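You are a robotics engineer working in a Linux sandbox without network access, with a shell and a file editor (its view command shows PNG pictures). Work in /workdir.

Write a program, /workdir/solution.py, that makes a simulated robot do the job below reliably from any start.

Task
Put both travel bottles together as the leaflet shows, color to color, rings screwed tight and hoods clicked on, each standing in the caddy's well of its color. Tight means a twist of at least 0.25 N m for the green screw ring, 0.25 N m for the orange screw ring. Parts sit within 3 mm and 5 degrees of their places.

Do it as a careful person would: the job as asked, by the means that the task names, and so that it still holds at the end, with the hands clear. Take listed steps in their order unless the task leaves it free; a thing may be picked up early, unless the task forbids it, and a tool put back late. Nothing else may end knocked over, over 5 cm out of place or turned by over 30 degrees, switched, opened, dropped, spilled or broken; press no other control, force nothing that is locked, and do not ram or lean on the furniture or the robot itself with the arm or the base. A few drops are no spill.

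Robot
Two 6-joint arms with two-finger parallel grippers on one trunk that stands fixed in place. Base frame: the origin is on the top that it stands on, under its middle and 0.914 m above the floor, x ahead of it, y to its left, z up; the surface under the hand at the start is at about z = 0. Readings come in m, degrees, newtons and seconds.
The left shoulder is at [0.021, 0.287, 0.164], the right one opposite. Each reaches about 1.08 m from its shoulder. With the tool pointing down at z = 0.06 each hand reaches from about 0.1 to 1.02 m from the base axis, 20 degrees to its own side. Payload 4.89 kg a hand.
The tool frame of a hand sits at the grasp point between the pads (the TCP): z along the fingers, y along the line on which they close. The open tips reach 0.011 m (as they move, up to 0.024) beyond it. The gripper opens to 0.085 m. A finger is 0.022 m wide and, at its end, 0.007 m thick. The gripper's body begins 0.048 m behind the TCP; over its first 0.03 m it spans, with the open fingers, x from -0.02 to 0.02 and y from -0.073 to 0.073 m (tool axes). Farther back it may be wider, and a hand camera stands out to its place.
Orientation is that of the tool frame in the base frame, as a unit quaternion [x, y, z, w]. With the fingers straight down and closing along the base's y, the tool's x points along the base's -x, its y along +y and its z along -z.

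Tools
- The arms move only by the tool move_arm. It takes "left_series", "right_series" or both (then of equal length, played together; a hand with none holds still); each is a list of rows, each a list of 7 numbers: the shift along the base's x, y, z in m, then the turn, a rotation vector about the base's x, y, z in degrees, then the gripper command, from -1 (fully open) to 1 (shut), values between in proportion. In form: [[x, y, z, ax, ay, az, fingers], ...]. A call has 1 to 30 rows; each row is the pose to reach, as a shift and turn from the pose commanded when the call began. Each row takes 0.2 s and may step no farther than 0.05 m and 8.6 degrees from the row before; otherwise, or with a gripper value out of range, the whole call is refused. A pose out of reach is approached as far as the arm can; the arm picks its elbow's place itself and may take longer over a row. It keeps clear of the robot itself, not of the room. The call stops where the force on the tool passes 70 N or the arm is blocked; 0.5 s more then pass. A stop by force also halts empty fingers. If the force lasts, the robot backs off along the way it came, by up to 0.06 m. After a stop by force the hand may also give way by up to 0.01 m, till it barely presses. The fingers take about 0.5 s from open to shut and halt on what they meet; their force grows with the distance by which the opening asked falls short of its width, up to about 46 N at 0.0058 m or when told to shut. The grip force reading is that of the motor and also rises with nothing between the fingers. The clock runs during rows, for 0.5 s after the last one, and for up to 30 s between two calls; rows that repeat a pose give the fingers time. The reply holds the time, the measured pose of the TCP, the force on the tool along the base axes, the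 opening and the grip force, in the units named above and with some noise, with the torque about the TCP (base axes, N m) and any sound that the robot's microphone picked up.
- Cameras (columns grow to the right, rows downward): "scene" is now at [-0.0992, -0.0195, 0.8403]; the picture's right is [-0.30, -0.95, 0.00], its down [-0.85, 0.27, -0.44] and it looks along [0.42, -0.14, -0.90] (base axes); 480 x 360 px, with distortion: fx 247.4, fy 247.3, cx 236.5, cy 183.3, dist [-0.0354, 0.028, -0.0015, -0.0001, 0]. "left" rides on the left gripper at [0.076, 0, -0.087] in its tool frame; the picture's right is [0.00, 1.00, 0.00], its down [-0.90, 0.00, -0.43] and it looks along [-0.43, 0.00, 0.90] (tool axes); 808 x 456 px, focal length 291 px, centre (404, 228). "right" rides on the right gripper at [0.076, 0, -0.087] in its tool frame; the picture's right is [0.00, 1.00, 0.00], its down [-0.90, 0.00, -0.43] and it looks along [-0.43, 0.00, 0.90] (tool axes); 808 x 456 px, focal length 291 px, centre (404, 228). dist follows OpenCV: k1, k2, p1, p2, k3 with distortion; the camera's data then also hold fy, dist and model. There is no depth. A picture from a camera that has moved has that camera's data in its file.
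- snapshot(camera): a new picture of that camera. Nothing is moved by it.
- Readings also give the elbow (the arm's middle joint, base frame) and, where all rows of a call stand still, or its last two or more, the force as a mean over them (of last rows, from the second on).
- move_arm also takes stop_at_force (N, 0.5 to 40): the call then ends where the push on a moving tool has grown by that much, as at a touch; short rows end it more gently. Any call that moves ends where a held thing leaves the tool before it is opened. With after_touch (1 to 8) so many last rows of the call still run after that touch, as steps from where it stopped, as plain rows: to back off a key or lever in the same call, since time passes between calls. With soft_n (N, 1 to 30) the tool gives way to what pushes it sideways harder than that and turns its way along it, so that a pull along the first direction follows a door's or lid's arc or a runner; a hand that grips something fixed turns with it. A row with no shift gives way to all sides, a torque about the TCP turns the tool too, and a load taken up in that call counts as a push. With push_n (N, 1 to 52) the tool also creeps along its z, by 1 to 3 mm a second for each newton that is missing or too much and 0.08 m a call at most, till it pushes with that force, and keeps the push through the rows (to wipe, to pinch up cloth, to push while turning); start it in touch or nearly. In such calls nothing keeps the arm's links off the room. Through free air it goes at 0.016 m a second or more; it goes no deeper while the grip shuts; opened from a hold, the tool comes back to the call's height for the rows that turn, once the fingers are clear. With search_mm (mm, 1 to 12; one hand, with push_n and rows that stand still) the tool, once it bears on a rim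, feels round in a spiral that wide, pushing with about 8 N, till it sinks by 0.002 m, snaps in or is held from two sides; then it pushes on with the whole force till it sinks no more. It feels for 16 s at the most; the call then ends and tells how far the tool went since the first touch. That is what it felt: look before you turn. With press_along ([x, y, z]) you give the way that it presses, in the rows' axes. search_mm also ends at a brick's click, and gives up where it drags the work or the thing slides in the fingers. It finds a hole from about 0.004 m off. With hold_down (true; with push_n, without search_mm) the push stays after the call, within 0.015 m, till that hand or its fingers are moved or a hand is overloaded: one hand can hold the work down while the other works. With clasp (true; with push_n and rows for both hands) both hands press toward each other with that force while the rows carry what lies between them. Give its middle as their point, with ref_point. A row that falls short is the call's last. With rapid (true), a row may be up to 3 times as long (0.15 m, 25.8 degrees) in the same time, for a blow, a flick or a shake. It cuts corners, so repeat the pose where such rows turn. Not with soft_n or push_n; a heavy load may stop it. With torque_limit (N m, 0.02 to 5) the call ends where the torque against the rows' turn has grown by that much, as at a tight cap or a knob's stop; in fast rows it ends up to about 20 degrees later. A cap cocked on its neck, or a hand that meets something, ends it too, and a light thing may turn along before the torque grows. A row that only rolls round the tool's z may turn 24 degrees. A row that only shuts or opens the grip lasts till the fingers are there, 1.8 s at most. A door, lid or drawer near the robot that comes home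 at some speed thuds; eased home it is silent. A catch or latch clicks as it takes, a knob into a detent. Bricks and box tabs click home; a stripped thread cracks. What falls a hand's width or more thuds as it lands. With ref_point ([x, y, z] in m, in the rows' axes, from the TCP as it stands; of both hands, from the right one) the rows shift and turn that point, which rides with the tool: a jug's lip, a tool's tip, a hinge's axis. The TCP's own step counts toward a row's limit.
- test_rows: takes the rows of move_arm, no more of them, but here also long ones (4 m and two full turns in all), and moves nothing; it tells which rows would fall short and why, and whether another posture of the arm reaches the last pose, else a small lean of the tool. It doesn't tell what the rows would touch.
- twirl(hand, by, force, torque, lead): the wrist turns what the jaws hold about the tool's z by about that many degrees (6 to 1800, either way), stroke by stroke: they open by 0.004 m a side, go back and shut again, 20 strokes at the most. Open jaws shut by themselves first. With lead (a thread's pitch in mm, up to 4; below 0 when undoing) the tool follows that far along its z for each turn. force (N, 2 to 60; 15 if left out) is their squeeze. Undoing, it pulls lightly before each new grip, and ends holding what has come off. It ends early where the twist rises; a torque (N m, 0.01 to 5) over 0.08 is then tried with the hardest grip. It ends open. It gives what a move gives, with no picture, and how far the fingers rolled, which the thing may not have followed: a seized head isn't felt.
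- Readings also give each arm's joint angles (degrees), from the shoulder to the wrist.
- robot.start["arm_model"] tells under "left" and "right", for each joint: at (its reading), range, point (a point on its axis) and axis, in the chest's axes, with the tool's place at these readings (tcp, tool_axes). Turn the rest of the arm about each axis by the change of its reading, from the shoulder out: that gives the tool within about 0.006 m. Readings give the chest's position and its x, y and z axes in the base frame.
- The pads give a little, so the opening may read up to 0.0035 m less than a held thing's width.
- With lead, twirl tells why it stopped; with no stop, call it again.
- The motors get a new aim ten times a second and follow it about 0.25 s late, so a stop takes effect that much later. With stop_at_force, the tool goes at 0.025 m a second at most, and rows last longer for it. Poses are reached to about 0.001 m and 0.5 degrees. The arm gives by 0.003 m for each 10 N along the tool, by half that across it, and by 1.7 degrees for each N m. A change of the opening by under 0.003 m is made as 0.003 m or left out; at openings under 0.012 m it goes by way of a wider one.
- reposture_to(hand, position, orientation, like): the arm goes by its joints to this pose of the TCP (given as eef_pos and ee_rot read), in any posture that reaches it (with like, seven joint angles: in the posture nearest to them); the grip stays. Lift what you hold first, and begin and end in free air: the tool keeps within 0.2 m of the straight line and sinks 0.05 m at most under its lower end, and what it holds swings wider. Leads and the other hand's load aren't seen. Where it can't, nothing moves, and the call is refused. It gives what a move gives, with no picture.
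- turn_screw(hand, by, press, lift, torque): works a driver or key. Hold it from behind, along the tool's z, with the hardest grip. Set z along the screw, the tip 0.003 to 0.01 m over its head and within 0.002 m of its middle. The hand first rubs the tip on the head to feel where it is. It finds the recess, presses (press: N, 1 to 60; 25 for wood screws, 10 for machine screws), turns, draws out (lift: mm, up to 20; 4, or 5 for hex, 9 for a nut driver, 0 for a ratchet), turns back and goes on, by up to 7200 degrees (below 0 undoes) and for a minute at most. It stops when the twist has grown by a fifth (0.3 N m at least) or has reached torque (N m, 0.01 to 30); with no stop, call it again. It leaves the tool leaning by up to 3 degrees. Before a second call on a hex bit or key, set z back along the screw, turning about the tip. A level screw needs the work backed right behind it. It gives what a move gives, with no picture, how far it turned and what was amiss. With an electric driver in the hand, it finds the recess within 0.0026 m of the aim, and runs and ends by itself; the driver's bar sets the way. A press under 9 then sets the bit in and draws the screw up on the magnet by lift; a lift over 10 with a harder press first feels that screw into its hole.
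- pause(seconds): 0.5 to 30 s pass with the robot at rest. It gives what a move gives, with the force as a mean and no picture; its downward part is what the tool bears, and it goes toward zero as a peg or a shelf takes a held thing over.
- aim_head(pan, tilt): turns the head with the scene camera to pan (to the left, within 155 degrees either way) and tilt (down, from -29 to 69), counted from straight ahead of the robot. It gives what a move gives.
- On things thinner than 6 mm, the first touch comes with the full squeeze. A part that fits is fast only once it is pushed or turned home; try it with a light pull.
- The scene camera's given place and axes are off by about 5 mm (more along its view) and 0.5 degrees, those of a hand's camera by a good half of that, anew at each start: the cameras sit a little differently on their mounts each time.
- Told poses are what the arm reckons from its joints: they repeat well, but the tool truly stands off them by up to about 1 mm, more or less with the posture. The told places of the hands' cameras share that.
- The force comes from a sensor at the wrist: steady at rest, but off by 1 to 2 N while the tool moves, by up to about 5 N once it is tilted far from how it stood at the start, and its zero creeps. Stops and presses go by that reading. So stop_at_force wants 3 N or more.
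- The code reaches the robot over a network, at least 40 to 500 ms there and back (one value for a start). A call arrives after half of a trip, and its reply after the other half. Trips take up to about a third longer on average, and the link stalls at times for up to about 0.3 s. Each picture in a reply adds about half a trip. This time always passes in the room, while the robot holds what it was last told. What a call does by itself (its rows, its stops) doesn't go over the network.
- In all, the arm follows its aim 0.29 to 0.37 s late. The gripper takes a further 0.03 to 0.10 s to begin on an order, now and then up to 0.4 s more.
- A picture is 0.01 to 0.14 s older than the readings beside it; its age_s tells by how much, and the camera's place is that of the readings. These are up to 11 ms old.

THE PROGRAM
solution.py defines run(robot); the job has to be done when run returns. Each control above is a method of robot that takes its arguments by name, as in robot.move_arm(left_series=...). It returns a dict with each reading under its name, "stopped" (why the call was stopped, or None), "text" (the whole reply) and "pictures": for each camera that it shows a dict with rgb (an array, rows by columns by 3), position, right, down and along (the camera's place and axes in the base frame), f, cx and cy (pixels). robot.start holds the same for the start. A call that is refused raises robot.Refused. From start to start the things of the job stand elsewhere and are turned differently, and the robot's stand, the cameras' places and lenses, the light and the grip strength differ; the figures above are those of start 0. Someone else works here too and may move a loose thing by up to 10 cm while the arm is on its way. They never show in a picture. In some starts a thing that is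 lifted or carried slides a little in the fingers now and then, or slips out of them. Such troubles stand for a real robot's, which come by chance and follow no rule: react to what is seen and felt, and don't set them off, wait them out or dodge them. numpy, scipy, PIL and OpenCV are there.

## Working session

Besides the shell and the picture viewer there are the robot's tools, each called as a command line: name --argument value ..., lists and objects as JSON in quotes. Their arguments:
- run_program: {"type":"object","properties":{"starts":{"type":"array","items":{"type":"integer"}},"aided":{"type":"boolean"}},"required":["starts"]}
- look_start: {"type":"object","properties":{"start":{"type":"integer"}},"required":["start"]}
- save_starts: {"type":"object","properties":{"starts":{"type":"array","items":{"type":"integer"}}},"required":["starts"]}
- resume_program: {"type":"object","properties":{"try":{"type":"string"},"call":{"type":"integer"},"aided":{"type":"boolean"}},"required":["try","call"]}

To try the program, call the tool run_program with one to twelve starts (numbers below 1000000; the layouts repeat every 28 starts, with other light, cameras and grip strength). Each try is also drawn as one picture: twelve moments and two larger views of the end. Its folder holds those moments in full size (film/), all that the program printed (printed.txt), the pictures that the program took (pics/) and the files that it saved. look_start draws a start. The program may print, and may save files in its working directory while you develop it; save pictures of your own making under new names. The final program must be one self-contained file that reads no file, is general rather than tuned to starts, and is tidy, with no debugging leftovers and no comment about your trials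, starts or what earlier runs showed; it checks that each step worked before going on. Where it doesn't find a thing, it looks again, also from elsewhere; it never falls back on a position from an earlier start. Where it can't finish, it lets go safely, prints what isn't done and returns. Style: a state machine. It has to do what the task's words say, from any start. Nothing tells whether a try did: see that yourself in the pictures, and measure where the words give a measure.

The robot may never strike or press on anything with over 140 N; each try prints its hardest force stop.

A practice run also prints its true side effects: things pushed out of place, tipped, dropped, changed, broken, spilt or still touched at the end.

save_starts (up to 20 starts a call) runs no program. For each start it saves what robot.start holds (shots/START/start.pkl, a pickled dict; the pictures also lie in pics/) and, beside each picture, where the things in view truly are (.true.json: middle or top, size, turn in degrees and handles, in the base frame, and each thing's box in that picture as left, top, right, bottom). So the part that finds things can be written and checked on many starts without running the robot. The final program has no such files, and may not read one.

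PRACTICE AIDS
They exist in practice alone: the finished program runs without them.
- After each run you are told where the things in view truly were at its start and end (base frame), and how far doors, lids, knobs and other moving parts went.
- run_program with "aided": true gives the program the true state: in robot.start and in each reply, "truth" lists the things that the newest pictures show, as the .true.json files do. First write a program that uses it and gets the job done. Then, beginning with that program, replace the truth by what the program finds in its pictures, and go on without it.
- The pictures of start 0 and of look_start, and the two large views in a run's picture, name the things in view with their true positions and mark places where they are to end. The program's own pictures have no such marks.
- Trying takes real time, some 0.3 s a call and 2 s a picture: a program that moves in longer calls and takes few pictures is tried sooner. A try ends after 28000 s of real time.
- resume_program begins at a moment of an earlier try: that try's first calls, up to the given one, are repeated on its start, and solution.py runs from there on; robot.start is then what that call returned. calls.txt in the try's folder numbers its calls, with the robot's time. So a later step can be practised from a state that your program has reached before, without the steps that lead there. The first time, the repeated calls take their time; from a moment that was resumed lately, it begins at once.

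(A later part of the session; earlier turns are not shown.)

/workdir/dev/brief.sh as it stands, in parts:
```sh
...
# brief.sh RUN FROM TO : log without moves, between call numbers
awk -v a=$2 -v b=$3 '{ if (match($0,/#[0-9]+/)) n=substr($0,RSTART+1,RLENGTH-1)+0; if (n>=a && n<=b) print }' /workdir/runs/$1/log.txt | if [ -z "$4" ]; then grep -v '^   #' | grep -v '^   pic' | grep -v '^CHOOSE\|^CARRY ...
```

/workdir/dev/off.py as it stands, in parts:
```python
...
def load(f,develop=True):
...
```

View /workdir/runs/028_start44/film.png

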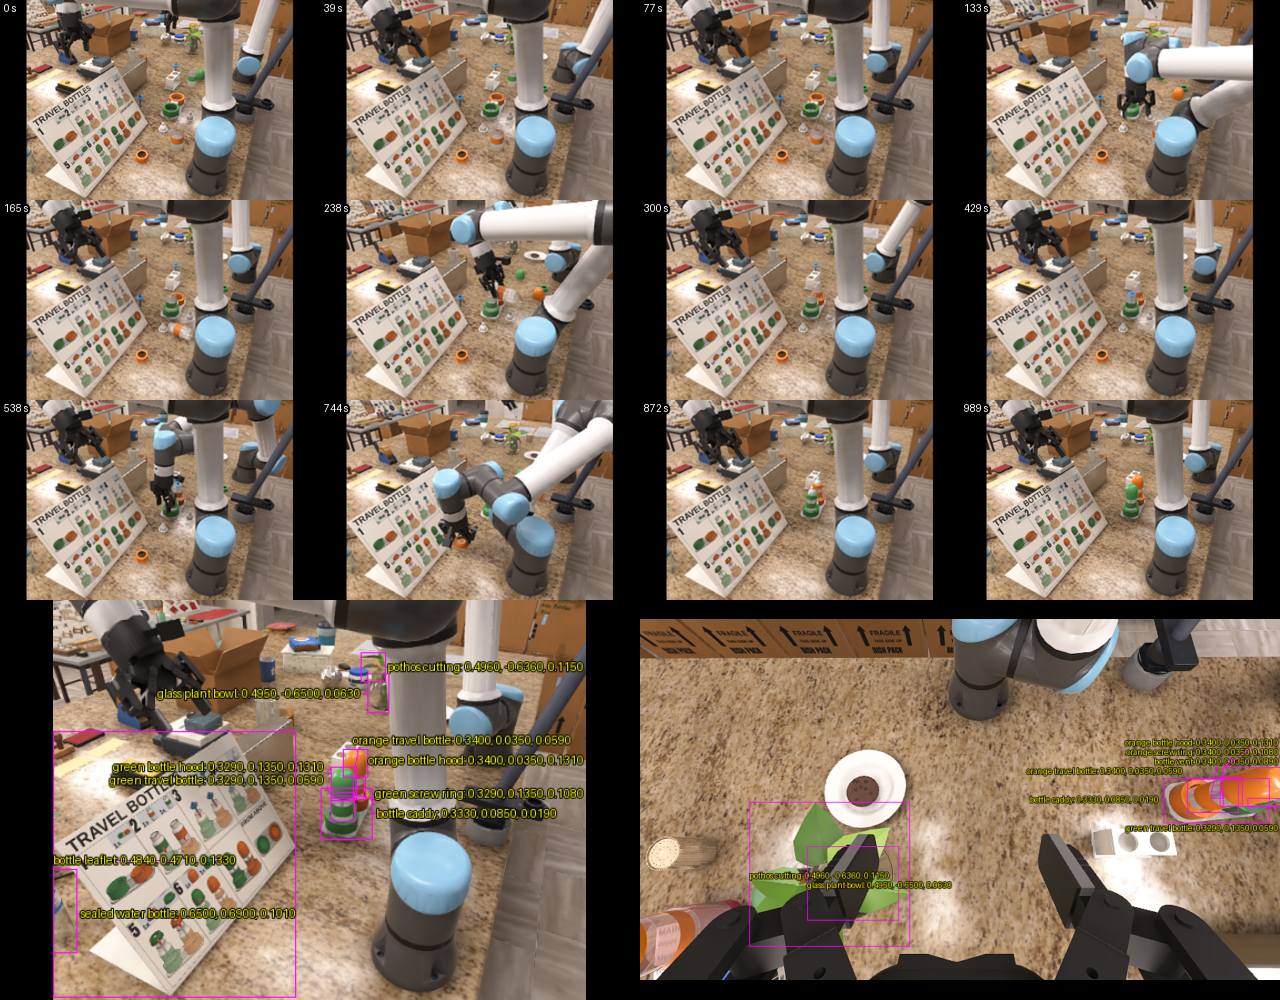

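```bash
cd /workdir && awk '/^DROP/{f=1} f' runs/028_start49/log.txt | grep -v "^   pic\|^CHOOSE\|^RECOVER\|^SEARCH" | awk '/^APPROACH/{g=1} /^TROUBLE/{print; g=0; next} g||/search/' | sed 's/ real [0-9]*//; s/ foot [-0-9. ]*tilt/ tilt/' | cut -c1-150 | head -64
```

```text
TROUBLE the left arm was stopped on its way: dev drop
   search green bottle  0.74 268.4 149.7 52.5 tilt 0
   search green bottle  0.73 268.3 148.4 52.5 tilt 0
   search green bottle H 0.82 263.8 162.1 19.3 tilt 30
APPROACH #88
   green bottle 263.8 162.1 19.3 tilt 30 left lean 15 tries 2  park -18.0 cost 5.5
   #89 t180 r n9 [67.0 -146.0 47.0]  -> 461.4 -462.2 389.0 F 0.2 -0.6 0.2 Tz -0.05 w 85.1 g 0 q6 -14
   #90 t183 l n11 [-187.5 -298.9 -267.4]  -> 274.1 163.5 121.6 F 0.2 0.7 -0.1 Tz 0.02 w 80.1 g 0 q6 24
   fit  green bottle dof 3 score 0.82 moved 1.0 -1.2 0.0 tilt 29.5 ERR -106.2 245.9 -101.7 tilt 0 yaw -165.0
GRASP #91
   #92 t184 l n1 [0.8 -0.3 -0.0]  -> 275.5 163.2 121.6 F 0.9 0.7 -0.7 Tz 0.01 w 80.1 g 0 q6 28
   #93 t188 l n17 [-0.1 0.0 -80.0] {'stop_at_force': 6.0} -> 275.5 163.3 42.5 F 0.0 0.1 0.0 Tz 0.01 w 80.8 g 3 q6 28 stopped in row 17 (left hand): th
TROUBLE the hand met something on its way to the green bottle
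APPROACH #138
   orange bottle 265.8 552.4 52.5 tilt 0 left lean 0 tries 2  park -18.0 cost 0.7
   #139 t277 l n21 [-313.3 476.7 -27.0]  -> 415.8 551.7 333.8 F 0.0 0.7 0.3 Tz -0.01 w 80.5 g 0 q6 -62
   #140 t279 l n9 [-149.9 0.6 -108.9]  -> 266.5 552.2 224.8 F 0.2 0.7 0.3 Tz -0.02 w 80.5 g 0 q6 -16
   #141 t280 l n2 [-0.2 0.0 -70.0]  -> 266.0 552.2 155.3 F -0.3 1.1 0.3 Tz -0.01 w 80.5 g 0 q6 -16
   fit  orange bottle dof 2 score 0.74 moved 0.3 -0.8 0.0 tilt 0.0 ERR 0.1 -0.5 -0.5 tilt 0 yaw -173.0
GRASP #142
   #143 t281 l n1 [0.2 -0.8 -0.1]  -> 266.6 551.1 154.7 F 0.6 1.1 -0.3 Tz 0.00 w 80.5 g 0 q6 -16
   #144 t285 l n16 [-0.1 0.1 -80.0] {'stop_at_force': 6.0} -> 266.5 551.9 74.7 F 0.0 0.4 0.4 Tz -0.02 w 80.5 g 0 q6 -16
   fit  orange bottle dof 2 score 0.85 moved -0.1 0.2 0.0 tilt 0.0 ERR -0.0 -0.2 -0.5 tilt 0 yaw -173.0
   #146 t286 l n1 [-0.2 0.1 0.0] {'stop_at_force': 6.0} -> 266.5 551.9 74.9 F -0.2 0.5 0.6 Tz -0.02 w 80.5 g 0 q6 -16
   #147 t288 l n2 [0.0 0.0 0.0]  -> 266.5 551.9 75.2 F 0.0 0.6 -0.1 Tz -0.02 w 53.6 g 21 q6 -16
   #148 t289 l n6 [-0.1 -0.3 79.9]  -> 266.3 551.1 154.3 F -0.1 0.5 -0.9 Tz -0.03 w 53.6 g 21 q6 -16
   fit  orange bottle dof 4 score 0.85 moved 0.1 -0.1 1.6 tilt 0.3 ERR -0.1 -0.2 1.2 tilt 0 yaw -174.0
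   fit  orange bottle dof 4 score 0.87 moved 1.1 1.1 5.5 tilt 0.7 ERR 0.9 1.0 -2.9 tilt 0 yaw -174.0
   fit  orange bottle dof 4 score 0.86 moved 2.7 3.1 6.7 tilt 2.4 ERR 2.5 3.0 -9.7 tilt 0 yaw -174.0
   fit  orange bottle dof 4 score 0.82 moved 4.8 5.6 6.1 tilt 4.5 ERR 4.6 5.5 -18.3 tilt 0 yaw -174.0
CARRY #149
   #150 t293 l n13 [-84.0 -366.0 6.5]  -> 181.6 185.1 160.6 F 0.1 1.0 -0.5 Tz -0.01 w 53.6 g 20 q6 -18
SEAT #150
   fit  orange bottle dof 4 score 0.82 moved -1.1 0.7 1.1 tilt 0.1 ERR -0.8 0.3 1.0 tilt 0 yaw 86.0
   fit  orange bottle dof 4 score 0.83 moved -0.3 -0.2 5.7 tilt 0.8 ERR -0.0 -0.6 -2.4 tilt 0 yaw 86.0
   fit  orange bottle dof 4 score 0.84 moved 1.4 -2.2 6.6 tilt 2.6 ERR 1.7 -2.7 -9.5 tilt 0 yaw 86.0
   fit  orange bottle dof 4 score 0.81 moved 3.6 -4.7 5.8 tilt 4.7 ERR 3.9 -5.1 -18.3 tilt 0 yaw 86.0
   fit  orange well dof 2 score 0.85 moved -0.2 0.1 0.0 tilt 0.0 ERR -0.5 0.7 0.0 tilt 0 yaw 168.0
   #152 t294 l n1 [1.0 -0.5 0.1]  -> 183.4 184.9 161.7 F 0.2 0.8 -0.5 Tz -0.01 w 53.6 g 20 q6 -18
   #153 t298 l n15 [-0.1 -0.0 -74.1] {'stop_at_force': 6.0} -> 183.3 184.8 87.0 F -0.8 0.8 -0.2 Tz 0.01 w 53.6 g 21 q6 -18
   #154 t299 l n3 [-0.1 0.0 -6.0] {'stop_at_force': 6.0} -> 183.1 185.1 81.6 F -0.2 0.0 0.4 Tz -0.01 w 53.6 g 20 q6 -18
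   #155 t300 l n2 [0.0 0.0 0.0]  -> 183.1 185.1 81.6 F 0.1 0.2 0.6 Tz -0.01 w 70.7 g 0 q6 -19
   #156 t302 l n6 [-0.1 -0.1 79.8]  -> 182.5 185.4 161.4 F 0.3 0.2 -0.6 Tz -0.01 w 70.7 g 0 q6 -19
VERIFY #156
   fit  orange well dof 2 score 0.83 moved -0.2 0.3 0.0 tilt 0.0 ERR -0.7 1.0 0.0 tilt 0 yaw 168.0
   fit  orange bottle dof 2 score 0.91 moved 0.2 -0.3 0.0 tilt 0.0 ERR -0.4 1.0 -0.5 tilt 0 yaw 86.0
   sits orange bottle True 
APPROACH #157
   blue vent 309.8 71.7 36.5 tilt 0 right lean 30 tries 0  park -18.0 cost 2.2
   #158 t323 l n11 [278.7 277.5 227.8]  -> 461.4 463.2 389.5 F -0.2 0.4 0.1 Tz 0.03 w 70.7 g 0 q6 -14
   #159 t327 r n16 [-154.7 529.3 -220.0]  -> 305.9 67.1 168.9 F -1.3 -0.8 -2.1 Tz -0.02 w 36.4 g 0 q6 -12
   fit  blue vent dof 2 score 0.93 moved -0.9 -0.8 0.0 tilt 0.0 ERR -1.1 -0.1 0.5 tilt 0 yaw 0.0
GRASP #160
   #161 t328 r n1 [-0.6 -0.8 -0.0]  -> 306.6 66.0 169.1 F -1.4 -0.7 -1.5 Tz -0.05 w 36.4 g 0 q6 -13
   #162 t332 r n17 [-0.1 0.0 -80.1] {'stop_at_force': 6.0} -> 306.7 66.5 89.2 F -1.6 -1.2 -1.0 Tz -0.03 w 36.4 g 0 q6 -13
   fit  blue vent dof 2 score 0.89 moved -0.7 -0.7 0.0 tilt 0.0 ERR -1.8 -0.8 0.5 tilt 0 yaw 0.0
   #164 t333 r n1 [-0.8 -0.8 -0.1] {'stop_at_force': 6.0} -> 305.9 66.1 89.1 F -1.7 -1.2 -1.4 Tz -0.05 w 36.4 g 0 q6 -13
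   #165 t334 r n2 [0.0 0.0 0.0]  -> 305.8 66.1 89.2 F -1.7 -1.2 -0.6 Tz -0.04 w 12.9 g 24 q6 -13
   #166 t336 r n6 [0.5 0.4 79.9]  -> 305.9 65.8 168.9 F -1.2 -0.3 -1.7 Tz -0.06 w 12.9 g 23 q6 -13
   fit  blue vent dof 4 score 0.86 moved -0.3 0.6 0.0 tilt 0.0 ERR -1.9 -0.5 0.2 tilt 2 yaw 0.0
   fit  blue vent dof 4 score 0.86 moved 0.2 1.5 7.3 tilt 0.2 ERR -1.5 0.4 -0.5 tilt 2 yaw 0.0
   fit  blue vent dof 4 score 0.35 moved -0.1 -0.4 0.1 tilt 0.0 ERR -1.8 -1.5 -15.7 tilt 2 yaw 0.0
CARRY #167
   #168 t338 r n3 [-0.1 -0.0 94.1]  -> 306.2 65.6 262.6 F -1.4 -0.7 -1.7 Tz -0.07 w 12.9 g 24 q6 -13
```

```bash
cd /workdir && cat > dev/tr.sh <<'EOF'
#!/bin/bash
# tr.sh RUN pattern [lines-before] [max]: the last approach line and the moves before each trouble
awk -v pat="$2" -v nb=${3:-3} -v mx=${4:-9} '/^APPROACH/{getline a} /^   #|^   fit|^   sits/{h[++n]=$0} /^TROUBLE/&&$0~pat&&c++<mx{print a; for(i=n-nb+1;i<=n;i++) print h[i]; print}' /workdir/runs/$1/log.txt | sed "s/ foot [-0-9. ]*tilt/ tilt/; s/ yaw .*//; s/{'stop_at_force': 6.0}/S/; s/ stopped in row.*/ STOP/; s/ Tz [-0-9.]*//" | cut -c1-150
EOF
chmod +x dev/tr.sh; dev/tr.sh 028_start47 "met something" 2; for s in 41 42 47 48 51; do dev/tr.sh 028_start$s "short of" 3; done; for s in 40 50; do dev/tr.sh 028_start$s "short of" 6; done
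```

```text
   green bottle 362.5 -61.1 27.5 tilt 89 left lean 90 tries 0 flipped park -18.0 cost 11.6
   #150 t328 l n1 [-0.1 1.5 -0.0]  -> 353.0 -47.2 115.2 F 0.2 -0.5 0.4 w 67.2 g 0 q6 -95
   #151 t331 l n17 [9.5 -10.1 -78.8] S -> 357.8 -52.5 78.1 F -0.3 0.6 1.6 w 67.2 g 0 q6 -95 STOP
TROUBLE the hand met something on its way to the green bottle
   green bottle 362.2 -61.0 27.5 tilt 89 left lean 120 tries 0 flipped park -18.0 cost 7.6
   #169 t386 l n1 [-0.5 1.8 -0.0]  -> 326.0 -90.1 104.4 F -0.5 -0.1 0.9 w 67.2 g 0 q6 -76
   #170 t390 l n16 [30.7 26.5 -68.9] S -> 356.1 -64.9 38.3 F -1.1 -0.4 1.1 w 67.2 g 0 q6 -81 STOP
TROUBLE the hand met something on its way to the green bottle
   green bottle 362.4 -61.2 27.5 tilt 89 left lean 120 tries 0 flipped park -18.0 cost 8.6
   #190 t447 l n1 [-0.6 1.8 -0.0]  -> 355.7 -62.8 115.4 F 0.0 0.0 0.2 w 67.2 g 0 q6 -81
   #191 t450 l n17 [-0.0 -0.0 -80.0] S -> 355.7 -63.2 75.1 F 0.0 1.0 0.6 w 67.2 g 0 q6 -81 STOP
TROUBLE the hand met something on its way to the green bottle
   grey teat 249.0 377.3 20.0 tilt 0 left lean 15 tries 2  park -18.0 cost 1.3
   fit well+bottle blue vent dof 2 score 0.86 moved 0.6 -0.3 0.0 tilt 0.0 ERR 0.1 -0.5 0.5 tilt 0
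   #245 t447 l n1 [0.1 -1.4 0.3]  -> 416.2 117.0 224.1 F 0.3 -0.3 -0.6 w 26.5 g 6 q6 140
   #246 t451 l n15 [-0.1 -0.0 -74.0] S -> 416.0 117.1 152.7 F -0.1 0.3 -0.2 w 30.8 g 21 q6 140 STOP
TROUBLE the grey teat stopped 9 mm short of its place
   grey teat 227.7 306.6 20.0 tilt 0 right lean 15 tries 2  park 20.0 cost 4.5
   fit well+bottle blue vent dof 2 score 0.83 moved -0.2 -0.5 0.0 tilt 0.0 ERR -0.9 -0.6 0.5 tilt 0
   #253 t474 r n1 [-0.1 -1.1 0.0]  -> 439.0 2.8 223.8 F 0.3 0.2 0.8 w 28.1 g 3 q6 -6
   #254 t478 r n15 [-0.1 -0.1 -74.0] S -> 439.3 2.8 149.8 F 1.1 0.8 1.9 w 28.1 g 3 q6 -6 STOP
TROUBLE the grey teat stopped 6 mm short of its place
   grey teat 42.8 238.9 20.0 tilt 0 left lean 15 tries 2  park -18.0 cost 1.6
   fit well+bottle blue vent dof 2 score 0.89 moved 1.1 1.7 0.0 tilt 0.0 ERR 1.3 0.2 0.5 tilt 0
   #466 t1000 l n1 [1.7 0.9 0.1]  -> 414.4 100.3 223.3 F 0.5 -0.6 0.2 w 28.1 g 2 q6 151
   #467 t1004 l n15 [-0.0 -0.1 -74.0] S -> 414.6 99.9 149.2 F 0.6 -0.1 0.2 w 28.1 g 3 q6 151 STOP
TROUBLE the grey teat stopped 6 mm short of its place
   grey teat 398.6 -2.9 20.0 tilt 0 right lean 0 tries 2  park -18.0 cost 0.5
   fit well+bottle blue vent dof 2 score 0.96 moved 0.0 0.2 0.0 tilt 0.0 ERR 0.1 1.2 0.5 tilt 0
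   #290 t490 r n1 [0.1 0.9 0.0]  -> 193.4 27.1 221.1 F 0.9 0.2 -0.4 w 27.6 g 3 q6 -13
   #291 t494 r n15 [-0.0 -0.0 -73.9] S -> 193.7 27.0 149.2 F 0.7 -0.4 0.3 w 30.1 g 12 q6 -13 STOP
TROUBLE the grey teat stopped 8 mm short of its place
   grey teat 243.4 -432.4 12.5 tilt 112 right lean 75 tries 2  park -18.0 cost 4.8
   fit well+bottle blue vent dof 2 score -1.00 moved 0.0 0.0 0.0 tilt 0.0 ERR -0.3 1.0 0.5 tilt 0
   #318 t700 r n1 [0.9 0.2 -0.0]  -> 288.9 62.9 215.2 F 5.2 -2.5 -0.4 w 26.7 g 3 q6 -167
   #319 t704 r n15 [-0.1 -0.0 -74.0] S -> 288.5 62.7 142.6 F 5.3 -2.7 -0.4 w 30.1 g 12 q6 -167 STOP
TROUBLE the grey teat stopped 7 mm short of its place
   green hood 160.6 -74.9 27.9 tilt 107 left lean 75 tries 2  park -50.0 cost 5.4
   #784 t1498 l n1 [-0.1 -0.1 -21.0]  -> 323.7 67.0 206.0 F -0.3 1.7 -0.4 w 54.5 g 11 q6 -130
   fit  green hood dof 3 score 0.90 moved -0.2 -2.5 1.5 tilt 0.2 ERR -0.2 -6.2 1.0 tilt 0
   fit  green hood dof 3 score 0.90 moved -0.0 -2.2 9.4 tilt 0.2 ERR 0.0 -5.9 0.8 tilt 0
   fit well+bottle green ring dof 2 score -1.00 moved 0.0 0.0 0.0 tilt 0.0 ERR 0.3 -0.3 -0.5 tilt 0
   #786 t1499 l n1 [0.3 2.6 0.1]  -> 324.1 69.3 206.1 F 0.1 1.7 -0.4 w 54.5 g 12 q6 -130
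   #787 t1503 l n15 [0.0 0.1 -73.9] S -> 324.2 69.3 138.7 F 0.3 1.5 -0.7 w 56.8 g 29 q6 -130 STOP
TROUBLE the green hood stopped 12 mm short of its place
   green hood 472.5 88.2 28.1 tilt 108 left lean 75 tries 2  park -18.0 cost 4.8
   #409 t774 l n5 [-0.2 0.1 -140.7]  -> 309.1 162.8 207.0 F -1.1 10.2 0.8 w 54.8 g 17 q6 -158
   fit  green hood dof 3 score 0.90 moved -0.5 1.9 0.6 tilt 0.1 ERR -3.1 -3.0 0.6 tilt 0
   fit  green hood dof 3 score 0.90 moved -0.5 2.0 8.5 tilt 0.1 ERR -3.0 -2.9 0.6 tilt 0
   fit well+bottle green ring dof 2 score -1.00 moved 0.0 0.0 0.0 tilt 0.0 ERR -0.2 -0.8 -0.5 tilt 0
   #411 t775 l n1 [0.6 -1.9 -0.0]  -> 310.4 161.0 206.9 F -1.1 10.2 0.6 w 54.8 g 17 q6 -158
   #412 t779 l n15 [-0.1 0.0 -74.0] S -> 309.9 160.7 139.0 F -1.1 10.2 0.4 w 57.5 g 28 q6 -158 STOP
TROUBLE the green hood stopped 12 mm short of its place
```

```bash
cd /workdir && grep -c "teat stopped" runs/02[4-7]*/log.txt | grep -v ":0"; dev/tr.sh 028_start48 "short of" 13; grep "#291 " runs/028_start48/log.txt | cut -c120-; dev/tr.sh 028_start42 "short of" 11;  grep "#254 " runs/028_start42/log.txt | cut -c120-;  dev/tr.sh 028_start41 "short of" 11
```

```text
runs/025_start20/log.txt:1
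runs/027_start28/log.txt:1
   grey teat 398.6 -2.9 20.0 tilt 0 right lean 0 tries 2  park -18.0 cost 0.5
   fit  grey teat dof 2 score 0.83 moved 0.0 -0.1 0.0 tilt 0.0 ERR 0.6 1.5 0.0 tilt 0
   #283 t482 r n1 [0.0 -0.1 -0.0] S -> 398.7 -2.3 28.4 F 0.5 -0.2 0.9 w 60.5 g 0 q6 -13
   #284 t484 r n2 [0.0 0.0 0.0]  -> 398.7 -2.3 28.5 F 0.5 -0.6 0.4 w 27.6 g 4 q6 -13
   #285 t486 r n6 [-0.1 -0.0 79.8]  -> 398.2 -2.6 108.9 F 0.4 -0.2 -0.4 w 27.6 g 3 q6 -13
   fit  grey teat dof 3 score 0.82 moved -0.1 0.1 -0.4 tilt 0.2 ERR 0.1 1.3 0.0 tilt 0
   fit  grey teat dof 3 score 0.83 moved 0.7 1.3 5.1 tilt 0.2 ERR 0.9 2.5 -2.5 tilt 0
   #287 t487 r n3 [-0.0 0.3 71.1]  -> 398.6 -2.5 179.2 F 0.4 0.0 -0.4 w 27.6 g 3 q6 -13
   #288 t489 r n7 [-205.3 28.4 42.1]  -> 193.3 25.9 221.3 F 0.8 0.3 -0.2 w 27.6 g 3 q6 -13
   fit  grey teat dof 3 score 0.79 moved -0.1 -0.6 0.3 tilt 0.2 ERR 0.1 0.2 0.1 tilt 0
   fit  grey teat dof 3 score 0.80 moved 0.4 0.8 6.0 tilt 0.2 ERR 0.6 1.5 -2.2 tilt 0
   fit well+bottle blue vent dof 2 score 0.96 moved 0.0 0.2 0.0 tilt 0.0 ERR 0.1 1.2 0.5 tilt 0
   #290 t490 r n1 [0.1 0.9 0.0]  -> 193.4 27.1 221.1 F 0.9 0.2 -0.4 w 27.6 g 3 q6 -13
   #291 t494 r n15 [-0.0 -0.0 -73.9] S -> 193.7 27.0 149.2 F 0.7 -0.4 0.3 w 30.1 g 12 q6 -13 STOP
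TROUBLE the grey teat stopped 8 mm short of its place
13 stopped in row 15 (right hand): the force on the tool changed by as much as was asked; the commanded pose now lies on the row's line, as far along as the tool got

   grey teat 227.7 306.6 20.0 tilt 0 right lean 15 tries 2  park 20.0 cost 4.5
   #247 t465 r n2 [0.0 0.0 0.0]  -> 229.1 307.3 31.0 F 0.6 -0.6 3.3 w 28.1 g 3 q6 -4
   #248 t468 r n6 [-7.7 -21.2 77.0]  -> 221.6 285.7 107.2 F 0.5 0.5 0.5 w 28.1 g 2 q6 -4
   fit  grey teat dof 3 score 0.92 moved -0.4 -1.5 -0.9 tilt 0.2 ERR 0.7 -0.5 -3.7 tilt 8
   fit  grey teat dof 3 score 0.90 moved 0.7 1.0 3.7 tilt 0.2 ERR 1.8 2.0 -7.1 tilt 8
   #250 t470 r n6 [60.2 -160.0 55.8]  -> 282.5 126.2 162.9 F 0.7 -0.2 -0.5 w 28.1 g 2 q6 8
   #251 t472 r n6 [156.8 -122.3 60.9]  -> 438.7 3.2 223.9 F 0.9 0.2 0.6 w 28.1 g 3 q6 -6
   fit  grey teat dof 3 score 0.62 moved -0.0 0.8 -0.7 tilt 0.1 ERR 0.1 0.1 -3.8 tilt 8
   fit  grey teat dof 3 score 0.65 moved 3.3 2.9 2.4 tilt 0.1 ERR 3.4 2.2 -8.7 tilt 8
   fit well+bottle blue vent dof 2 score 0.83 moved -0.2 -0.5 0.0 tilt 0.0 ERR -0.9 -0.6 0.5 tilt 0
   #253 t474 r n1 [-0.1 -1.1 0.0]  -> 439.0 2.8 223.8 F 0.3 0.2 0.8 w 28.1 g 3 q6 -6
   #254 t478 r n15 [-0.1 -0.1 -74.0] S -> 439.3 2.8 149.8 F 1.1 0.8 1.9 w 28.1 g 3 q6 -6 STOP
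TROUBLE the grey teat stopped 6 mm short of its place
topped in row 15 (right hand): the held thing left the tool; the commanded pose is now the measured one

   grey teat 249.0 377.3 20.0 tilt 0 left lean 15 tries 2  park -18.0 cost 1.3
   #239 t440 l n1 [0.2 0.1 0.0] S -> 251.7 375.1 30.2 F 0.2 0.3 1.0 w 60.5 g 0 q6 137
   #240 t441 l n2 [0.0 0.0 0.0]  -> 251.8 375.0 30.6 F 0.1 -0.3 2.3 w 26.5 g 5 q6 137
   #241 t443 l n6 [17.6 -10.3 77.2]  -> 269.2 365.4 107.1 F -0.1 -0.4 -0.1 w 26.5 g 6 q6 140
   fit  grey teat dof 3 score 0.73 moved -0.2 -0.6 -1.2 tilt 0.1 ERR 0.7 -0.6 -0.7 tilt 0
   fit  grey teat dof 3 score 0.74 moved -2.4 1.4 3.5 tilt 0.1 ERR -1.4 1.4 -4.0 tilt 0
   #243 t446 l n10 [146.4 -246.5 116.4]  -> 416.0 118.0 223.2 F 0.0 0.0 -0.3 w 26.5 g 6 q6 140
   fit  grey teat dof 3 score 0.80 moved 0.5 1.2 -1.2 tilt 0.2 ERR 0.3 0.5 -1.8 tilt 0
   fit  grey teat dof 3 score 0.83 moved -0.2 3.0 4.5 tilt 0.2 ERR -0.5 2.3 -4.1 tilt 0
   fit well+bottle blue vent dof 2 score 0.86 moved 0.6 -0.3 0.0 tilt 0.0 ERR 0.1 -0.5 0.5 tilt 0
   #245 t447 l n1 [0.1 -1.4 0.3]  -> 416.2 117.0 224.1 F 0.3 -0.3 -0.6 w 26.5 g 6 q6 140
   #246 t451 l n15 [-0.1 -0.0 -74.0] S -> 416.0 117.1 152.7 F -0.1 0.3 -0.2 w 30.8 g 21 q6 140 STOP
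TROUBLE the grey teat stopped 9 mm short of its place
```

```bash
cd /workdir && cat > tmp/t72.py <<'EOF'
import glob,re,numpy as np,pickle
rows=[]
for f in sorted(glob.glob('/workdir/runs/02[5678]_*/log.txt')):
    L=open(f).read().splitlines()
    for i,l in enumerate(L):
        if l.startswith('APPROACH'): a=L[i+1].split()
        if l.startswith('SEAT') and a[1]=='teat':
            B=L[i:i+14]; t=[x for x in B if 'fit  grey teat' in x]; v=[x for x in B if 'fit well' in x]; mv=[x for x in B if x.startswith('   #')]
            if not t or not v or 'ERR' not in t[0] or 'ERR' not in v[0] or len(mv)<2: continue
            e=lambda x:np.array(list(map(float,x.split('ERR ')[1].split()[:3]))); m=lambda x:np.array(list(map(float,x.split('moved ')[1].split()[:3])))
            w=lambda x:float(x.split(' w ')[1].split()[0])
            rel=(e(v[0])-e(t[0]))[:2]; tr=any('short of' in x for x in B)
            rows.append((np.linalg.norm(rel),f.split('/')[3][:3]+'_'+f.split('/')[3][9:],a[7][0],a[9],rel.round(1),m(t[0])[:2],m(v[0])[:2],t[0].split('score ')[1][:4],t[0].split('tilt ')[-1].split()[0],w(mv[0]),w(mv[1]),w(mv[2]) if len(mv)>2 else 0,tr))
rows.sort(key=lambda r:r[0]); print(len(rows),'median',np.median([r[0] for r in rows]).round(2), 'p90',np.percentile([r[0] for r in rows],90).round(2))
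for r in rows:
    if r[0]>1.45 or r[-1] or r[10]-r[9]>0.4: print('%.1f'%r[0],*r[1:])
d=pickle.load(open('/workdir/runs/028_start48/p030.pkl','rb')); print([t for t in d['truth'] if 'teat' in t['name']][:1])
EOF
python3 tmp/t72.py
```

```text
85 median 0.85 p90 1.83
0.0 028_50 l 0 [0. 0.] [-0.4 -0.7] [0.1 0. ] 0.83 0 28.1 30.5 31.6 False
0.1 028_44 r 0 [-0.1  0. ] [-0.5 -0.1] [-0.4 -0.2] 0.69 0 27.7 30.0 31.2 False
0.2 025_27 r 0 [ 0.1 -0.2] [ 0.6 -0.2] [-0.6 -0.1] 0.69 0 27.6 29.1 30.7 False
0.3 026_6 r 15 [-0.3  0. ] [0.2 1.3] [0.5 0.1] 0.85 2 26.8 28.0 30.4 False
0.3 028_50 r 0 [0.3 0. ] [-0.2  0.3] [-1.1 -0.6] 0.75 0 28.1 30.0 31.6 False
0.3 025_23 l 0 [0.3 0.1] [ 0.2 -1.1] [-0.1 -0.3] 0.70 0 28.1 30.4 31.2 False
0.4 025_19 l 15 [ 0.3 -0.2] [0.8 0.1] [ 2.4 -0.5] 0.89 0 27.6 29.9 30.7 False
0.4 025_27 l 30 [0.3 0.2] [ 0.2 -0.3] [-2.4 -0.2] 0.88 0 27.6 30.4 31.7 False
0.4 028_47 l 15 [0.4 0. ] [-0.7  0.9] [1.1 1.7] 0.88 0 28.1 28.1 28.1 True
0.4 027_31 r 0 [ 0.3 -0.3] [-1.2 -0.2] [0.2 0.1] 0.82 0 27.8 30.0 31.1 False
0.5 025_20 r 0 [-0.3  0.4] [-0.2 -0.7] [ 0.3 -0.1] 0.77 0 27.9 30.4 31.3 True
0.5 028_43 l 30 [-0.5  0.1] [-1.9 -1.3] [0.9 0.7] 0.85 0 27.6 30.0 31.2 False
0.6 027_32 r 0 [-0.3 -0.5] [-0.2 -1.2] [ 0.2 -1. ] 0.66 0 27.5 28.2 30.7 False
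0.6 026_5 r 0 [0.5 0.3] [-0.8 -1.6] [-0.2  0.5] 0.69 0 27.9 29.3 31.2 False
0.6 025_2 r 0 [-0.2  0.6] [ 0.8 -0.3] [-0.1 -0.5] 0.66 0 27.5 28.1 28.1 False
0.6 028_42 l 0 [0.6 0.2] [-0.6 -1. ] [-0.3 -0.5] 0.70 0 28.1 30.1 31.7 False
0.6 026_26 r 0 [0.2 0.6] [-0.8 -0.2] [ 0.2 -0.6] 0.84 0 28.1 29.5 31.6 False
0.6 026_26 l 15 [ 0.4 -0.5] [0.4 0.6] [-0.4  0.6] 0.73 0 28.1 30.4 31.6 False
0.7 025_16 r 0 [-0.6  0.3] [1.1 0.4] [-1.4  0.3] 0.80 0 26.8 31.2 31.2 False
0.7 028_43 r 0 [-0.7 -0.1] [-0.2  0.4] [0.6 0.3] 0.87 0 27.6 28.1 30.7 False
0.7 026_24 r 0 [-0.4  0.6] [-0.4  0.3] [-0. -1.] 0.77 0 27.6 28.8 30.3 False
0.7 027_30 l 0 [-0.2  0.7] [ 0.  -0.4] [-1.3 -4. ] 0.82 0 27.5 29.7 30.8 False
0.8 027_33 l 30 [-0.8  0.2] [0.1 0.3] [-0.1  0.2] 0.63 0 26.7 28.5 30.3 False
0.9 026_7 r 30 [0.8 0.3] [ 0.7 -1.3] [1.1 1. ] 0.82 0 28.1 30.4 31.6 False
0.9 028_46 r 0 [ 0.2 -0.9] [-0.5 -0.2] [ 0.3 -0.2] 0.69 0 28.0 28.8 31.6 False
0.9 028_47 l 15 [0.5 0.8] [-0.5  0.5] [0.4 2.2] 0.90 0 27.5 29.2 30.8 False
0.9 025_2 l 0 [0.3 0.9] [ 0.7 -1.1] [ 0.2 -1.3] 0.86 0 27.5 28.1 30.8 False
1.0 028_45 l 0 [-0.4  0.9] [ 0.  -0.7] [-0.6  0.1] 0.70 0 27.7 28.1 31.3 False
1.0 028_48 r 0 [0. 1.] [-0.1 -0.6] [0.  0.2] 0.79 0 27.6 30.1 30.4 True
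1.0 025_17 l 0 [1.  0.2] [ 0.1 -0.7] [-0.  -0.7] 0.74 1 27.5 30.3 31.3 False
1.0 026_12 r 30 [ 0.2 -1. ] [-1.8 -0.7] [2.  0.3] 0.77 1 27.9 29.1 31.5 False
1.0 028_41 l 15 [-0.2 -1. ] [0.5 1.2] [ 0.6 -0.3] 0.80 0 26.5 30.8 31.6 True
1.2 028_42 r 15 [-1.  -0.7] [-0.   0.8] [-0.2 -0.5] 0.62 8 28.1 28.1 28.1 True
1.3 027_28 r 0 [-0.1 -1.3] [-0.8 -0.8] [-0.3 -0.5] 0.76 0 26.4 31.5 31.5 False
1.3 028_45 r 0 [-1.3 -0.1] [ 0.3 -0.6] [0.7 0.1] 0.71 0 26.6 31.3 31.7 False
1.3 027_37 r 15 [ 1.3 -0.2] [-1.  -0.3] [ 0.1 -0.2] 0.78 0 27.9 30.3 31.3 False
1.4 028_40 r 15 [ 0.6 -1.3] [ 0.  -0.2] [-0.4  0.8] 0.79 0 28.1 30.4 31.7 False
1.4 025_19 l 15 [ 0.8 -1.2] [-0.2 -0.2] [ 2. -1.] 0.79 0 28.1 30.4 31.2 False
1.5 026_10 l 0 [-1.4 -0.5] [ 0.4 -0.3] [ 0.1 -0.4] 0.71 0 27.4 27.4 30.2 False
1.7 025_22 l 0 [-0.9  1.4] [ 0.6 -0.3] [ 0.6 -0.9] 0.71 0 28.1 28.1 31.7 False
1.7 025_1 l 15 [-0.8  1.5] [ 0.6 -0.5] [ 1.8 -0.3] 0.68 0 27.9 27.6 31.2 False
1.7 028_51 l 0 [-1.1  1.3] [-0.2 -0.4] [-0.3 -0.4] 0.66 0 27.9 30.1 31.3 False
1.7 025_22 r 0 [-1.6 -0.7] [-0.8  0.3] [-0.5  0. ] 0.71 0 28.1 28.1 31.7 False
1.9 028_51 r 75 [0.8 1.7] [-0.9 -0.3] [0. 0.] 0.58 1 26.7 30.1 30.4 True
2.0 027_28 l 15 [-0.2 -2. ] [-0.3 -0. ] [0.6 0.2] 0.94 10 31.2 31.2 31.2 False
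2.0 026_7 l 30 [ 0.7 -1.9] [-0.7  1.7] [-0.2  0.6] 0.73 0 27.5 27.5 30.4 False
2.1 027_30 r 0 [-1.9  0.8] [0.8 0. ] [ 0.3 -0.1] 0.69 0 28.1 30.5 31.6 False
2.1 026_24 l 15 [2.  0.7] [-2.1 -0.5] [ 1.7 -0.6] 0.65 0 27.6 30.0 30.9 False
2.4 028_48 r 0 [1.  2.2] [-1.5 -0.8] [-0.2 -0.2] 0.80 4 30.4 30.4 30.4 False
3.2 025_23 r 15 [-2.  -2.5] [-0.2 -0.9] [-0.2  2.2] 0.77 1 27.7 27.7 30.4 False
3.4 025_20 r 0 [0.  3.4] [ 0.7 -1.1] [ 0.1 -0.1] 0.83 6 31.3 31.3 31.3 False
9.4 027_28 l 15 [ 2.2 -9.1] [-0.1  0. ] [ 1.2 -1. ] 0.79 0 27.6 30.9 31.2 True
[{'name': 'bottle teat', 'centre': [0.405, -0.005, 0.02], 'size': [0.041, 0.041, 0.04], 'yaw': -107.0, 'tilt': 0, 'foot_top_z': [0.0, 0.04]}]
```

```bash
cd /workdir && for s in 42 47; do grep -A22 "teat stopped" runs/028_start$s/log.txt | grep -v "^   pic" | sed "s/ foot [-0-9. ]*tilt/ tilt/; s/ yaw .*//; s/{'stop_at_force': 6.0}/S/; s/ Tz [-0-9.]*//; s/ real [0-9]*//" | cut -c1-140; echo; done; grep "#467 " runs/028_start47/log.txt | cut -c110-; dev/tr.sh 028_start46 "does not sit" 11;  dev/tr.sh 028_start51 "does not sit" 11
```

```text
TROUBLE the grey teat stopped 6 mm short of its place
RECOVER #254
   #255 t480 r n5 [-0.6 -0.3 74.2]  -> 438.9 2.7 224.3 F 0.5 0.1 0.2 w 28.1 g 3 q6 -6
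CHOOSE #255
CARRY #255
   #256 t481 r n3 [0.3 -0.5 -0.1]  -> 438.6 2.4 223.9 F 0.2 0.2 0.5 w 28.1 g 3 q6 -28
SEAT #256
   fit  grey teat dof 3 score 0.60 moved -2.1 -4.4 -3.4 tilt 0.2 ERR -0.5 -0.7 -6.5 tilt 8
   fit  grey teat dof 3 score 0.63 moved -0.6 -1.6 0.1 tilt 0.2 ERR 0.9 2.1 -11.0 tilt 8
   fit well+bottle blue vent dof 2 score 0.86 moved 0.0 -0.4 0.0 tilt 0.0 ERR -0.9 -1.1 0.5 tilt 0
   #258 t482 r n1 [2.2 3.9 2.4]  -> 441.1 6.4 226.4 F 0.3 0.1 0.2 w 28.1 g 2 q6 -28
   #259 t486 r n15 [0.0 -0.1 -74.0] S -> 441.3 5.9 152.5 F -0.1 0.3 1.2 w 28.1 g 2 q6 -28
   #260 t489 r n4 [-0.0 0.0 -6.0] S -> 441.3 5.8 146.5 F 0.7 0.4 1.0 w 31.1 g 15 q6 -28
   #261 t490 r n2 [0.0 0.0 0.0]  -> 441.3 5.8 146.4 F 0.6 0.2 0.7 w 43.6 g 0 q6 -28
   #262 t492 r n6 [-0.0 0.1 80.0]  -> 441.0 5.5 226.8 F 0.2 -0.5 -0.1 w 43.6 g 0 q6 -28
VERIFY #262
   fit well+bottle blue vent dof 2 score 0.74 moved -0.1 0.1 0.0 tilt 0.0 ERR -1.0 -2.0 0.5 tilt 0
   sits grey teat True blue 0.00 score 0.64 ERR -1.0 -2.0 0.0 tilt 0
CHOOSE #263
APPROACH #263
   green ring 296.2 -172.7 9.5 tilt 0 left lean 0 tries 2  park -18.0 cost 0.5

TROUBLE the grey teat stopped 6 mm short of its place
RECOVER #467
   #468 t1005 l n5 [-0.3 0.0 74.2]  -> 414.1 100.1 223.7 F 0.7 -0.2 -0.1 w 28.1 g 2 q6 151
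CHOOSE #468
CARRY #468
   #469 t1007 l n3 [0.8 0.4 -0.1]  -> 414.5 100.6 223.4 F 1.1 -0.7 -0.5 w 28.1 g 3 q6 168
SEAT #469
   fit  grey teat dof 3 score 0.77 moved -0.2 0.5 -0.6 tilt 0.2 ERR -0.4 1.0 -1.6 tilt 3
   fit  grey teat dof 3 score 0.79 moved -1.6 1.6 5.4 tilt 0.2 ERR -1.9 2.1 -3.6 tilt 3
   fit well+bottle blue vent dof 2 score 0.90 moved -0.0 0.2 0.0 tilt 0.0 ERR 0.3 0.4 0.5 tilt 0
   #471 t1008 l n1 [0.3 -0.4 0.0]  -> 414.9 99.5 223.2 F 1.1 0.1 -0.3 w 28.1 g 2 q6 168
   #472 t1012 l n15 [0.1 0.1 -73.9] S -> 415.2 100.0 149.6 F 1.6 -0.2 -0.1 w 28.4 g 3 q6 168
   #473 t1014 l n4 [0.0 0.0 -6.0] S -> 415.5 99.9 143.3 F 1.0 -0.2 0.9 w 31.3 g 15 q6 168
   #474 t1016 l n2 [0.0 0.0 0.0]  -> 415.5 99.9 143.3 F 0.8 -0.3 0.9 w 43.5 g 0 q6 168
   #475 t1018 l n6 [-0.1 0.1 80.0]  -> 415.3 100.2 223.2 F 0.8 -0.3 -0.1 w 43.5 g 0 q6 168
VERIFY #475
   fit well+bottle blue vent dof 2 score 0.84 moved -0.3 -0.1 0.0 tilt 0.0 ERR 0.0 1.4 0.5 tilt 0
   sits grey teat True blue 0.00 score 0.72 ERR 0.0 1.4 0.0 tilt 0
CHOOSE #476
APPROACH #476
   green ring 229.9 -204.8 9.5 tilt 0 right lean 0 tries 2  park -18.0 cost 0.7

1 g 3 q6 151 stopped in row 15 (left hand): the held thing left the tool; the commanded pose is now the measured one

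   blue vent 529.6 -195.9 13.9 tilt 74 left lean 75 tries 2  park -18.0 cost 6.9
   fit  blue vent dof 4 score 0.76 moved -0.2 0.6 8.4 tilt 0.5 ERR 0.4 -0.2 -0.1 tilt 1
   fit  blue vent dof 4 score 0.29 moved -0.4 -1.3 -6.2 tilt 0.7 ERR 0.2 -2.1 -22.7 tilt 1
   fit well orange bottle dof 2 score -1.00 moved 0.0 0.0 0.0 tilt 0.0 ERR -0.0 0.7 -0.5 tilt 0
   #171 t299 l n1 [0.2 -1.4 -0.2]  -> 370.0 -40.9 213.1 F -0.9 0.6 2.4 w 12.8 g 18 q6 166
   #172 t303 l n15 [0.1 -0.2 -74.1] S -> 369.7 -41.8 138.9 F -0.7 0.3 2.5 w 12.8 g 18 q6 166
   #173 t304 l n4 [0.1 0.0 -6.0] S -> 370.4 -41.5 132.5 F -0.9 0.5 2.3 w 12.8 g 19 q6 166
   #174 t306 l n2 [0.0 0.0 0.0]  -> 370.4 -41.6 132.5 F -0.5 0.4 2.5 w 28.8 g 0 q6 166
   #175 t308 l n6 [-0.1 -0.1 80.1]  -> 370.3 -41.6 213.0 F -0.9 0.4 1.8 w 28.8 g 0 q6 166
   fit well orange bottle dof 2 score -1.00 moved 0.0 0.0 0.0 tilt 0.0 ERR -0.0 0.7 -0.5 tilt 0
   fit  blue vent dof 2 score -1.00 moved 0.0 0.0 0.0 tilt 0.0 ERR -0.0 -0.3 0.5 tilt 0
   sits blue vent False 
TROUBLE the blue vent does not sit in its place
   blue vent 410.0 -391.1 13.3 tilt 74 left lean 75 tries 2  park -85.0 cost 4.5
   fit  blue vent dof 4 score 0.75 moved 0.8 -0.5 8.7 tilt 0.7 ERR 0.4 0.2 -0.8 tilt 1
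   fit  blue vent dof 4 score 0.31 moved 1.4 0.3 -5.3 tilt 1.1 ERR 0.9 1.0 -22.8 tilt 1
   fit well orange bottle dof 2 score -1.00 moved 0.0 0.0 0.0 tilt 0.0 ERR 0.3 0.6 -0.5 tilt 0
   #227 t510 l n1 [-1.0 0.1 0.1]  -> 275.4 77.1 214.0 F 1.0 0.2 0.3 w 12.7 g 25 q6 -145
   #228 t515 l n15 [0.0 0.1 -74.0] S -> 275.4 77.5 139.8 F 0.0 0.6 1.0 w 12.7 g 25 q6 -145
   #229 t516 l n3 [0.0 0.0 -6.0] S -> 275.5 77.4 134.1 F 0.2 0.4 0.9 w 12.7 g 26 q6 -145
   #230 t518 l n2 [0.0 0.0 0.0]  -> 275.5 77.4 134.1 F 0.3 0.5 0.9 w 28.5 g 0 q6 -145
   #231 t520 l n6 [-0.0 0.1 79.9]  -> 275.0 77.8 214.1 F 0.4 0.5 0.5 w 28.8 g 0 q6 -145
   fit well orange bottle dof 2 score -1.00 moved 0.0 0.0 0.0 tilt 0.0 ERR 0.3 0.6 -0.5 tilt 0
   fit  blue vent dof 2 score -1.00 moved 0.0 0.0 0.0 tilt 0.0 ERR 0.3 0.6 0.5 tilt 0
   sits blue vent False 
TROUBLE the blue vent does not sit in its place
```

```bash
cd /workdir && awk '/^DROP orange hood/{f=1} f' runs/028_start43/log.txt | grep -v "^   pic\|^CHOOSE\|^RECOVER\|^SEARCH\|sits\|^APPROACH\|^CARRY" | awk '/^SEAT/{g=1} /^TROUBLE/{print; g=0; next} g||!/^   #/' | sed "s/ foot [-0-9. ]*tilt/ tilt/; s/ yaw .*//; s/{'stop_at_force': 6.0}/S/; s/ Tz [-0-9.]*//; s/ real [0-9]*//" | cut -c1-130 | head -70
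```

```text
DROP orange hood 142.9 -57.2 227.9
TROUBLE the right arm was stopped on its way: dev drop
   search orange hood  0.86 62.6 65.3 29.3 tilt 108
TROUBLE I find no clear grasp for a hood
TROUBLE I find no clear grasp for a hood
TROUBLE I find no clear grasp for a hood
TROUBLE I find no clear grasp for a hood
   orange hood 66.4 68.8 29.3 tilt 108 right lean 75 tries 2  park -85.0 cost 6.0
   fit  orange hood dof 3 score 0.82 moved -4.3 -6.0 0.0 tilt 108.2 ERR 1.1 4.8 1.3 tilt 108
   orange hood 62.1 62.8 29.3 tilt 108 right lean 75 tries 2  park -85.0 cost 8.4
   fit  orange hood dof 3 score 0.84 moved 1.0 1.4 0.0 tilt 108.2 ERR 2.1 6.2 1.3 tilt 108
GRASP #762
TROUBLE the hand met something on its way to the orange hood
TROUBLE I find no clear grasp for a hood
TROUBLE I find no clear grasp for a hood
   orange hood 65.9 66.3 29.3 tilt 108 right lean 75 tries 2  park -85.0 cost 5.4
   fit  orange hood dof 3 score 0.83 moved -5.7 -5.1 0.0 tilt 108.2 ERR 1.2 4.2 2.3 tilt 107
   orange hood 60.2 61.2 29.3 tilt 108 right lean 60 tries 2  park -85.0 cost 6.8
   fit  orange hood dof 3 score 0.88 moved 4.6 5.4 0.0 tilt 108.2 ERR 5.9 9.6 2.3 tilt 107
   orange hood 64.9 66.6 29.3 tilt 108 right lean 75 tries 2  park -85.0 cost 5.5
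   fit  orange hood dof 3 score 0.83 moved -4.4 -5.4 0.0 tilt 108.2 ERR 1.4 4.2 2.3 tilt 107
   orange hood 60.4 61.2 29.3 tilt 108 right lean 60 tries 2  park -85.0 cost 6.9
   fit  orange hood dof 3 score 0.87 moved 4.7 5.8 0.0 tilt 108.2 ERR 6.1 9.9 2.3 tilt 107
   orange hood 65.1 66.9 29.3 tilt 108 right lean 75 tries 2  park -85.0 cost 5.6
   fit  orange hood dof 3 score 0.83 moved -4.9 -5.4 0.0 tilt 108.2 ERR 1.2 4.6 2.3 tilt 107
   orange hood 60.2 61.6 29.3 tilt 108 right lean 60 tries 2  park -85.0 cost 7.0
   fit  orange hood dof 3 score 0.87 moved 4.9 5.6 0.0 tilt 108.2 ERR 6.1 10.1 2.3 tilt 107
   orange hood 65.1 67.1 29.3 tilt 108 right lean 75 tries 2  park -85.0 cost 5.4
   fit  orange hood dof 3 score 0.83 moved -4.6 -5.6 0.0 tilt 108.2 ERR 1.6 4.6 2.3 tilt 107
   orange hood 60.6 61.6 29.3 tilt 108 right lean 60 tries 2  park -85.0 cost 6.8
   fit  orange hood dof 3 score 0.87 moved 4.7 5.2 0.0 tilt 108.2 ERR 6.2 9.8 2.3 tilt 107
   orange hood 65.2 66.8 29.3 tilt 108 right lean 75 tries 2  park -85.0 cost 5.5
   fit  orange hood dof 3 score 0.83 moved -4.5 -5.2 0.0 tilt 108.2 ERR 1.8 4.6 2.3 tilt 107
   orange hood 60.8 61.6 29.3 tilt 108 right lean 60 tries 2  park -85.0 cost 7.0
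   fit  orange hood dof 3 score 0.87 moved 4.2 5.2 0.0 tilt 108.2 ERR 6.0 9.8 2.3 tilt 107
   orange hood 65.0 66.8 29.3 tilt 108 right lean 75 tries 2  park -85.0 cost 5.5
   fit  orange hood dof 3 score 0.83 moved -4.4 -5.2 0.0 tilt 108.2 ERR 1.5 4.7 2.3 tilt 107
   orange hood 60.5 61.7 29.3 tilt 108 right lean 75 tries 2  park -85.0 cost 6.5
   fit  orange hood dof 3 score 0.82 moved -1.1 -1.6 0.0 tilt 108.2 ERR 0.5 3.1 2.3 tilt 107
GRASP #856
TROUBLE the hand met something on its way to the orange hood
   orange hood 61.7 64.0 29.3 tilt 108 right lean 75 tries 2  park -85.0 cost 8.3
   fit  orange hood dof 3 score 0.83 moved -0.8 -0.7 0.0 tilt 108.2 ERR 2.9 6.3 2.3 tilt 107
GRASP #878
   fit  orange hood dof 3 score 0.81 moved -3.0 4.4 0.0 tilt 108.2 ERR 4.9 6.7 2.3 tilt 104
TROUBLE the right arm fell short of a pose
   orange hood 57.6 68.7 29.3 tilt 108 right lean 75 tries 2  park -85.0 cost 9.4
   fit  orange hood dof 3 score 0.78 moved 7.7 0.5 0.0 tilt 108.2 ERR 12.3 7.2 2.3 tilt 107
   orange hood 65.3 69.2 29.3 tilt 108 right lean 60 tries 2  park -85.0 cost 7.7
   fit  orange hood dof 3 score 0.88 moved -4.8 3.3 0.0 tilt 108.2 ERR 7.4 10.5 2.3 tilt 107
   orange hood 60.4 72.5 29.3 tilt 108 right lean 60 tries 2  park -85.0 cost 6.6
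   fit  orange hood dof 3 score 0.88 moved 0.1 -0.3 0.0 tilt 108.2 ERR 7.5 10.1 2.3 tilt 107
GRASP #905
   fit  orange hood dof 3 score 0.81 moved -4.7 -4.8 0.0 tilt 108.2 ERR 2.8 5.3 2.3 tilt 107
   fit  orange hood dof 3 score 0.83 moved -0.5 -1.4 2.5 tilt 108.2 ERR 2.1 1.8 4.4 tilt 109
   fit  orange hood dof 3 score 0.83 moved -0.3 -0.7 -0.5 tilt 108.2 ERR 2.3 2.5 -6.5 tilt 109
SEAT #915
   fit  orange hood dof 3 score 0.84 moved 0.2 -0.8 -0.1 tilt 0.2 ERR 3.2 -0.7 2.0 tilt 140
   fit  orange hood dof 3 score 0.82 moved 3.1 -1.1 6.5 tilt 0.2 ERR 6.0 -1.0 0.7 tilt 140
   fit well+bottle orange ring dof 2 score 0.97 moved 1.7 0.1 0.0 tilt 0.0 ERR 0.6 0.4 -0.5 tilt 0
   #917 t1835 r n1 [1.5 1.0 -0.0]  -> 343.8 -91.7 213.6 F -4.2 4.6 1.9 w 55.2 g 14 q6 -165
   #918 t1837 r n15 [0.0 -0.1 -74.0] S -> 343.6 -91.9 188.7 F -4.4 4.7 1.2 w 54.7 g 14 q6 -165 stopped in row 7 (right hand): the 
TROUBLE the orange hood stopped 55 mm short of its place
FINISH #918
SET_DOWN #923
```

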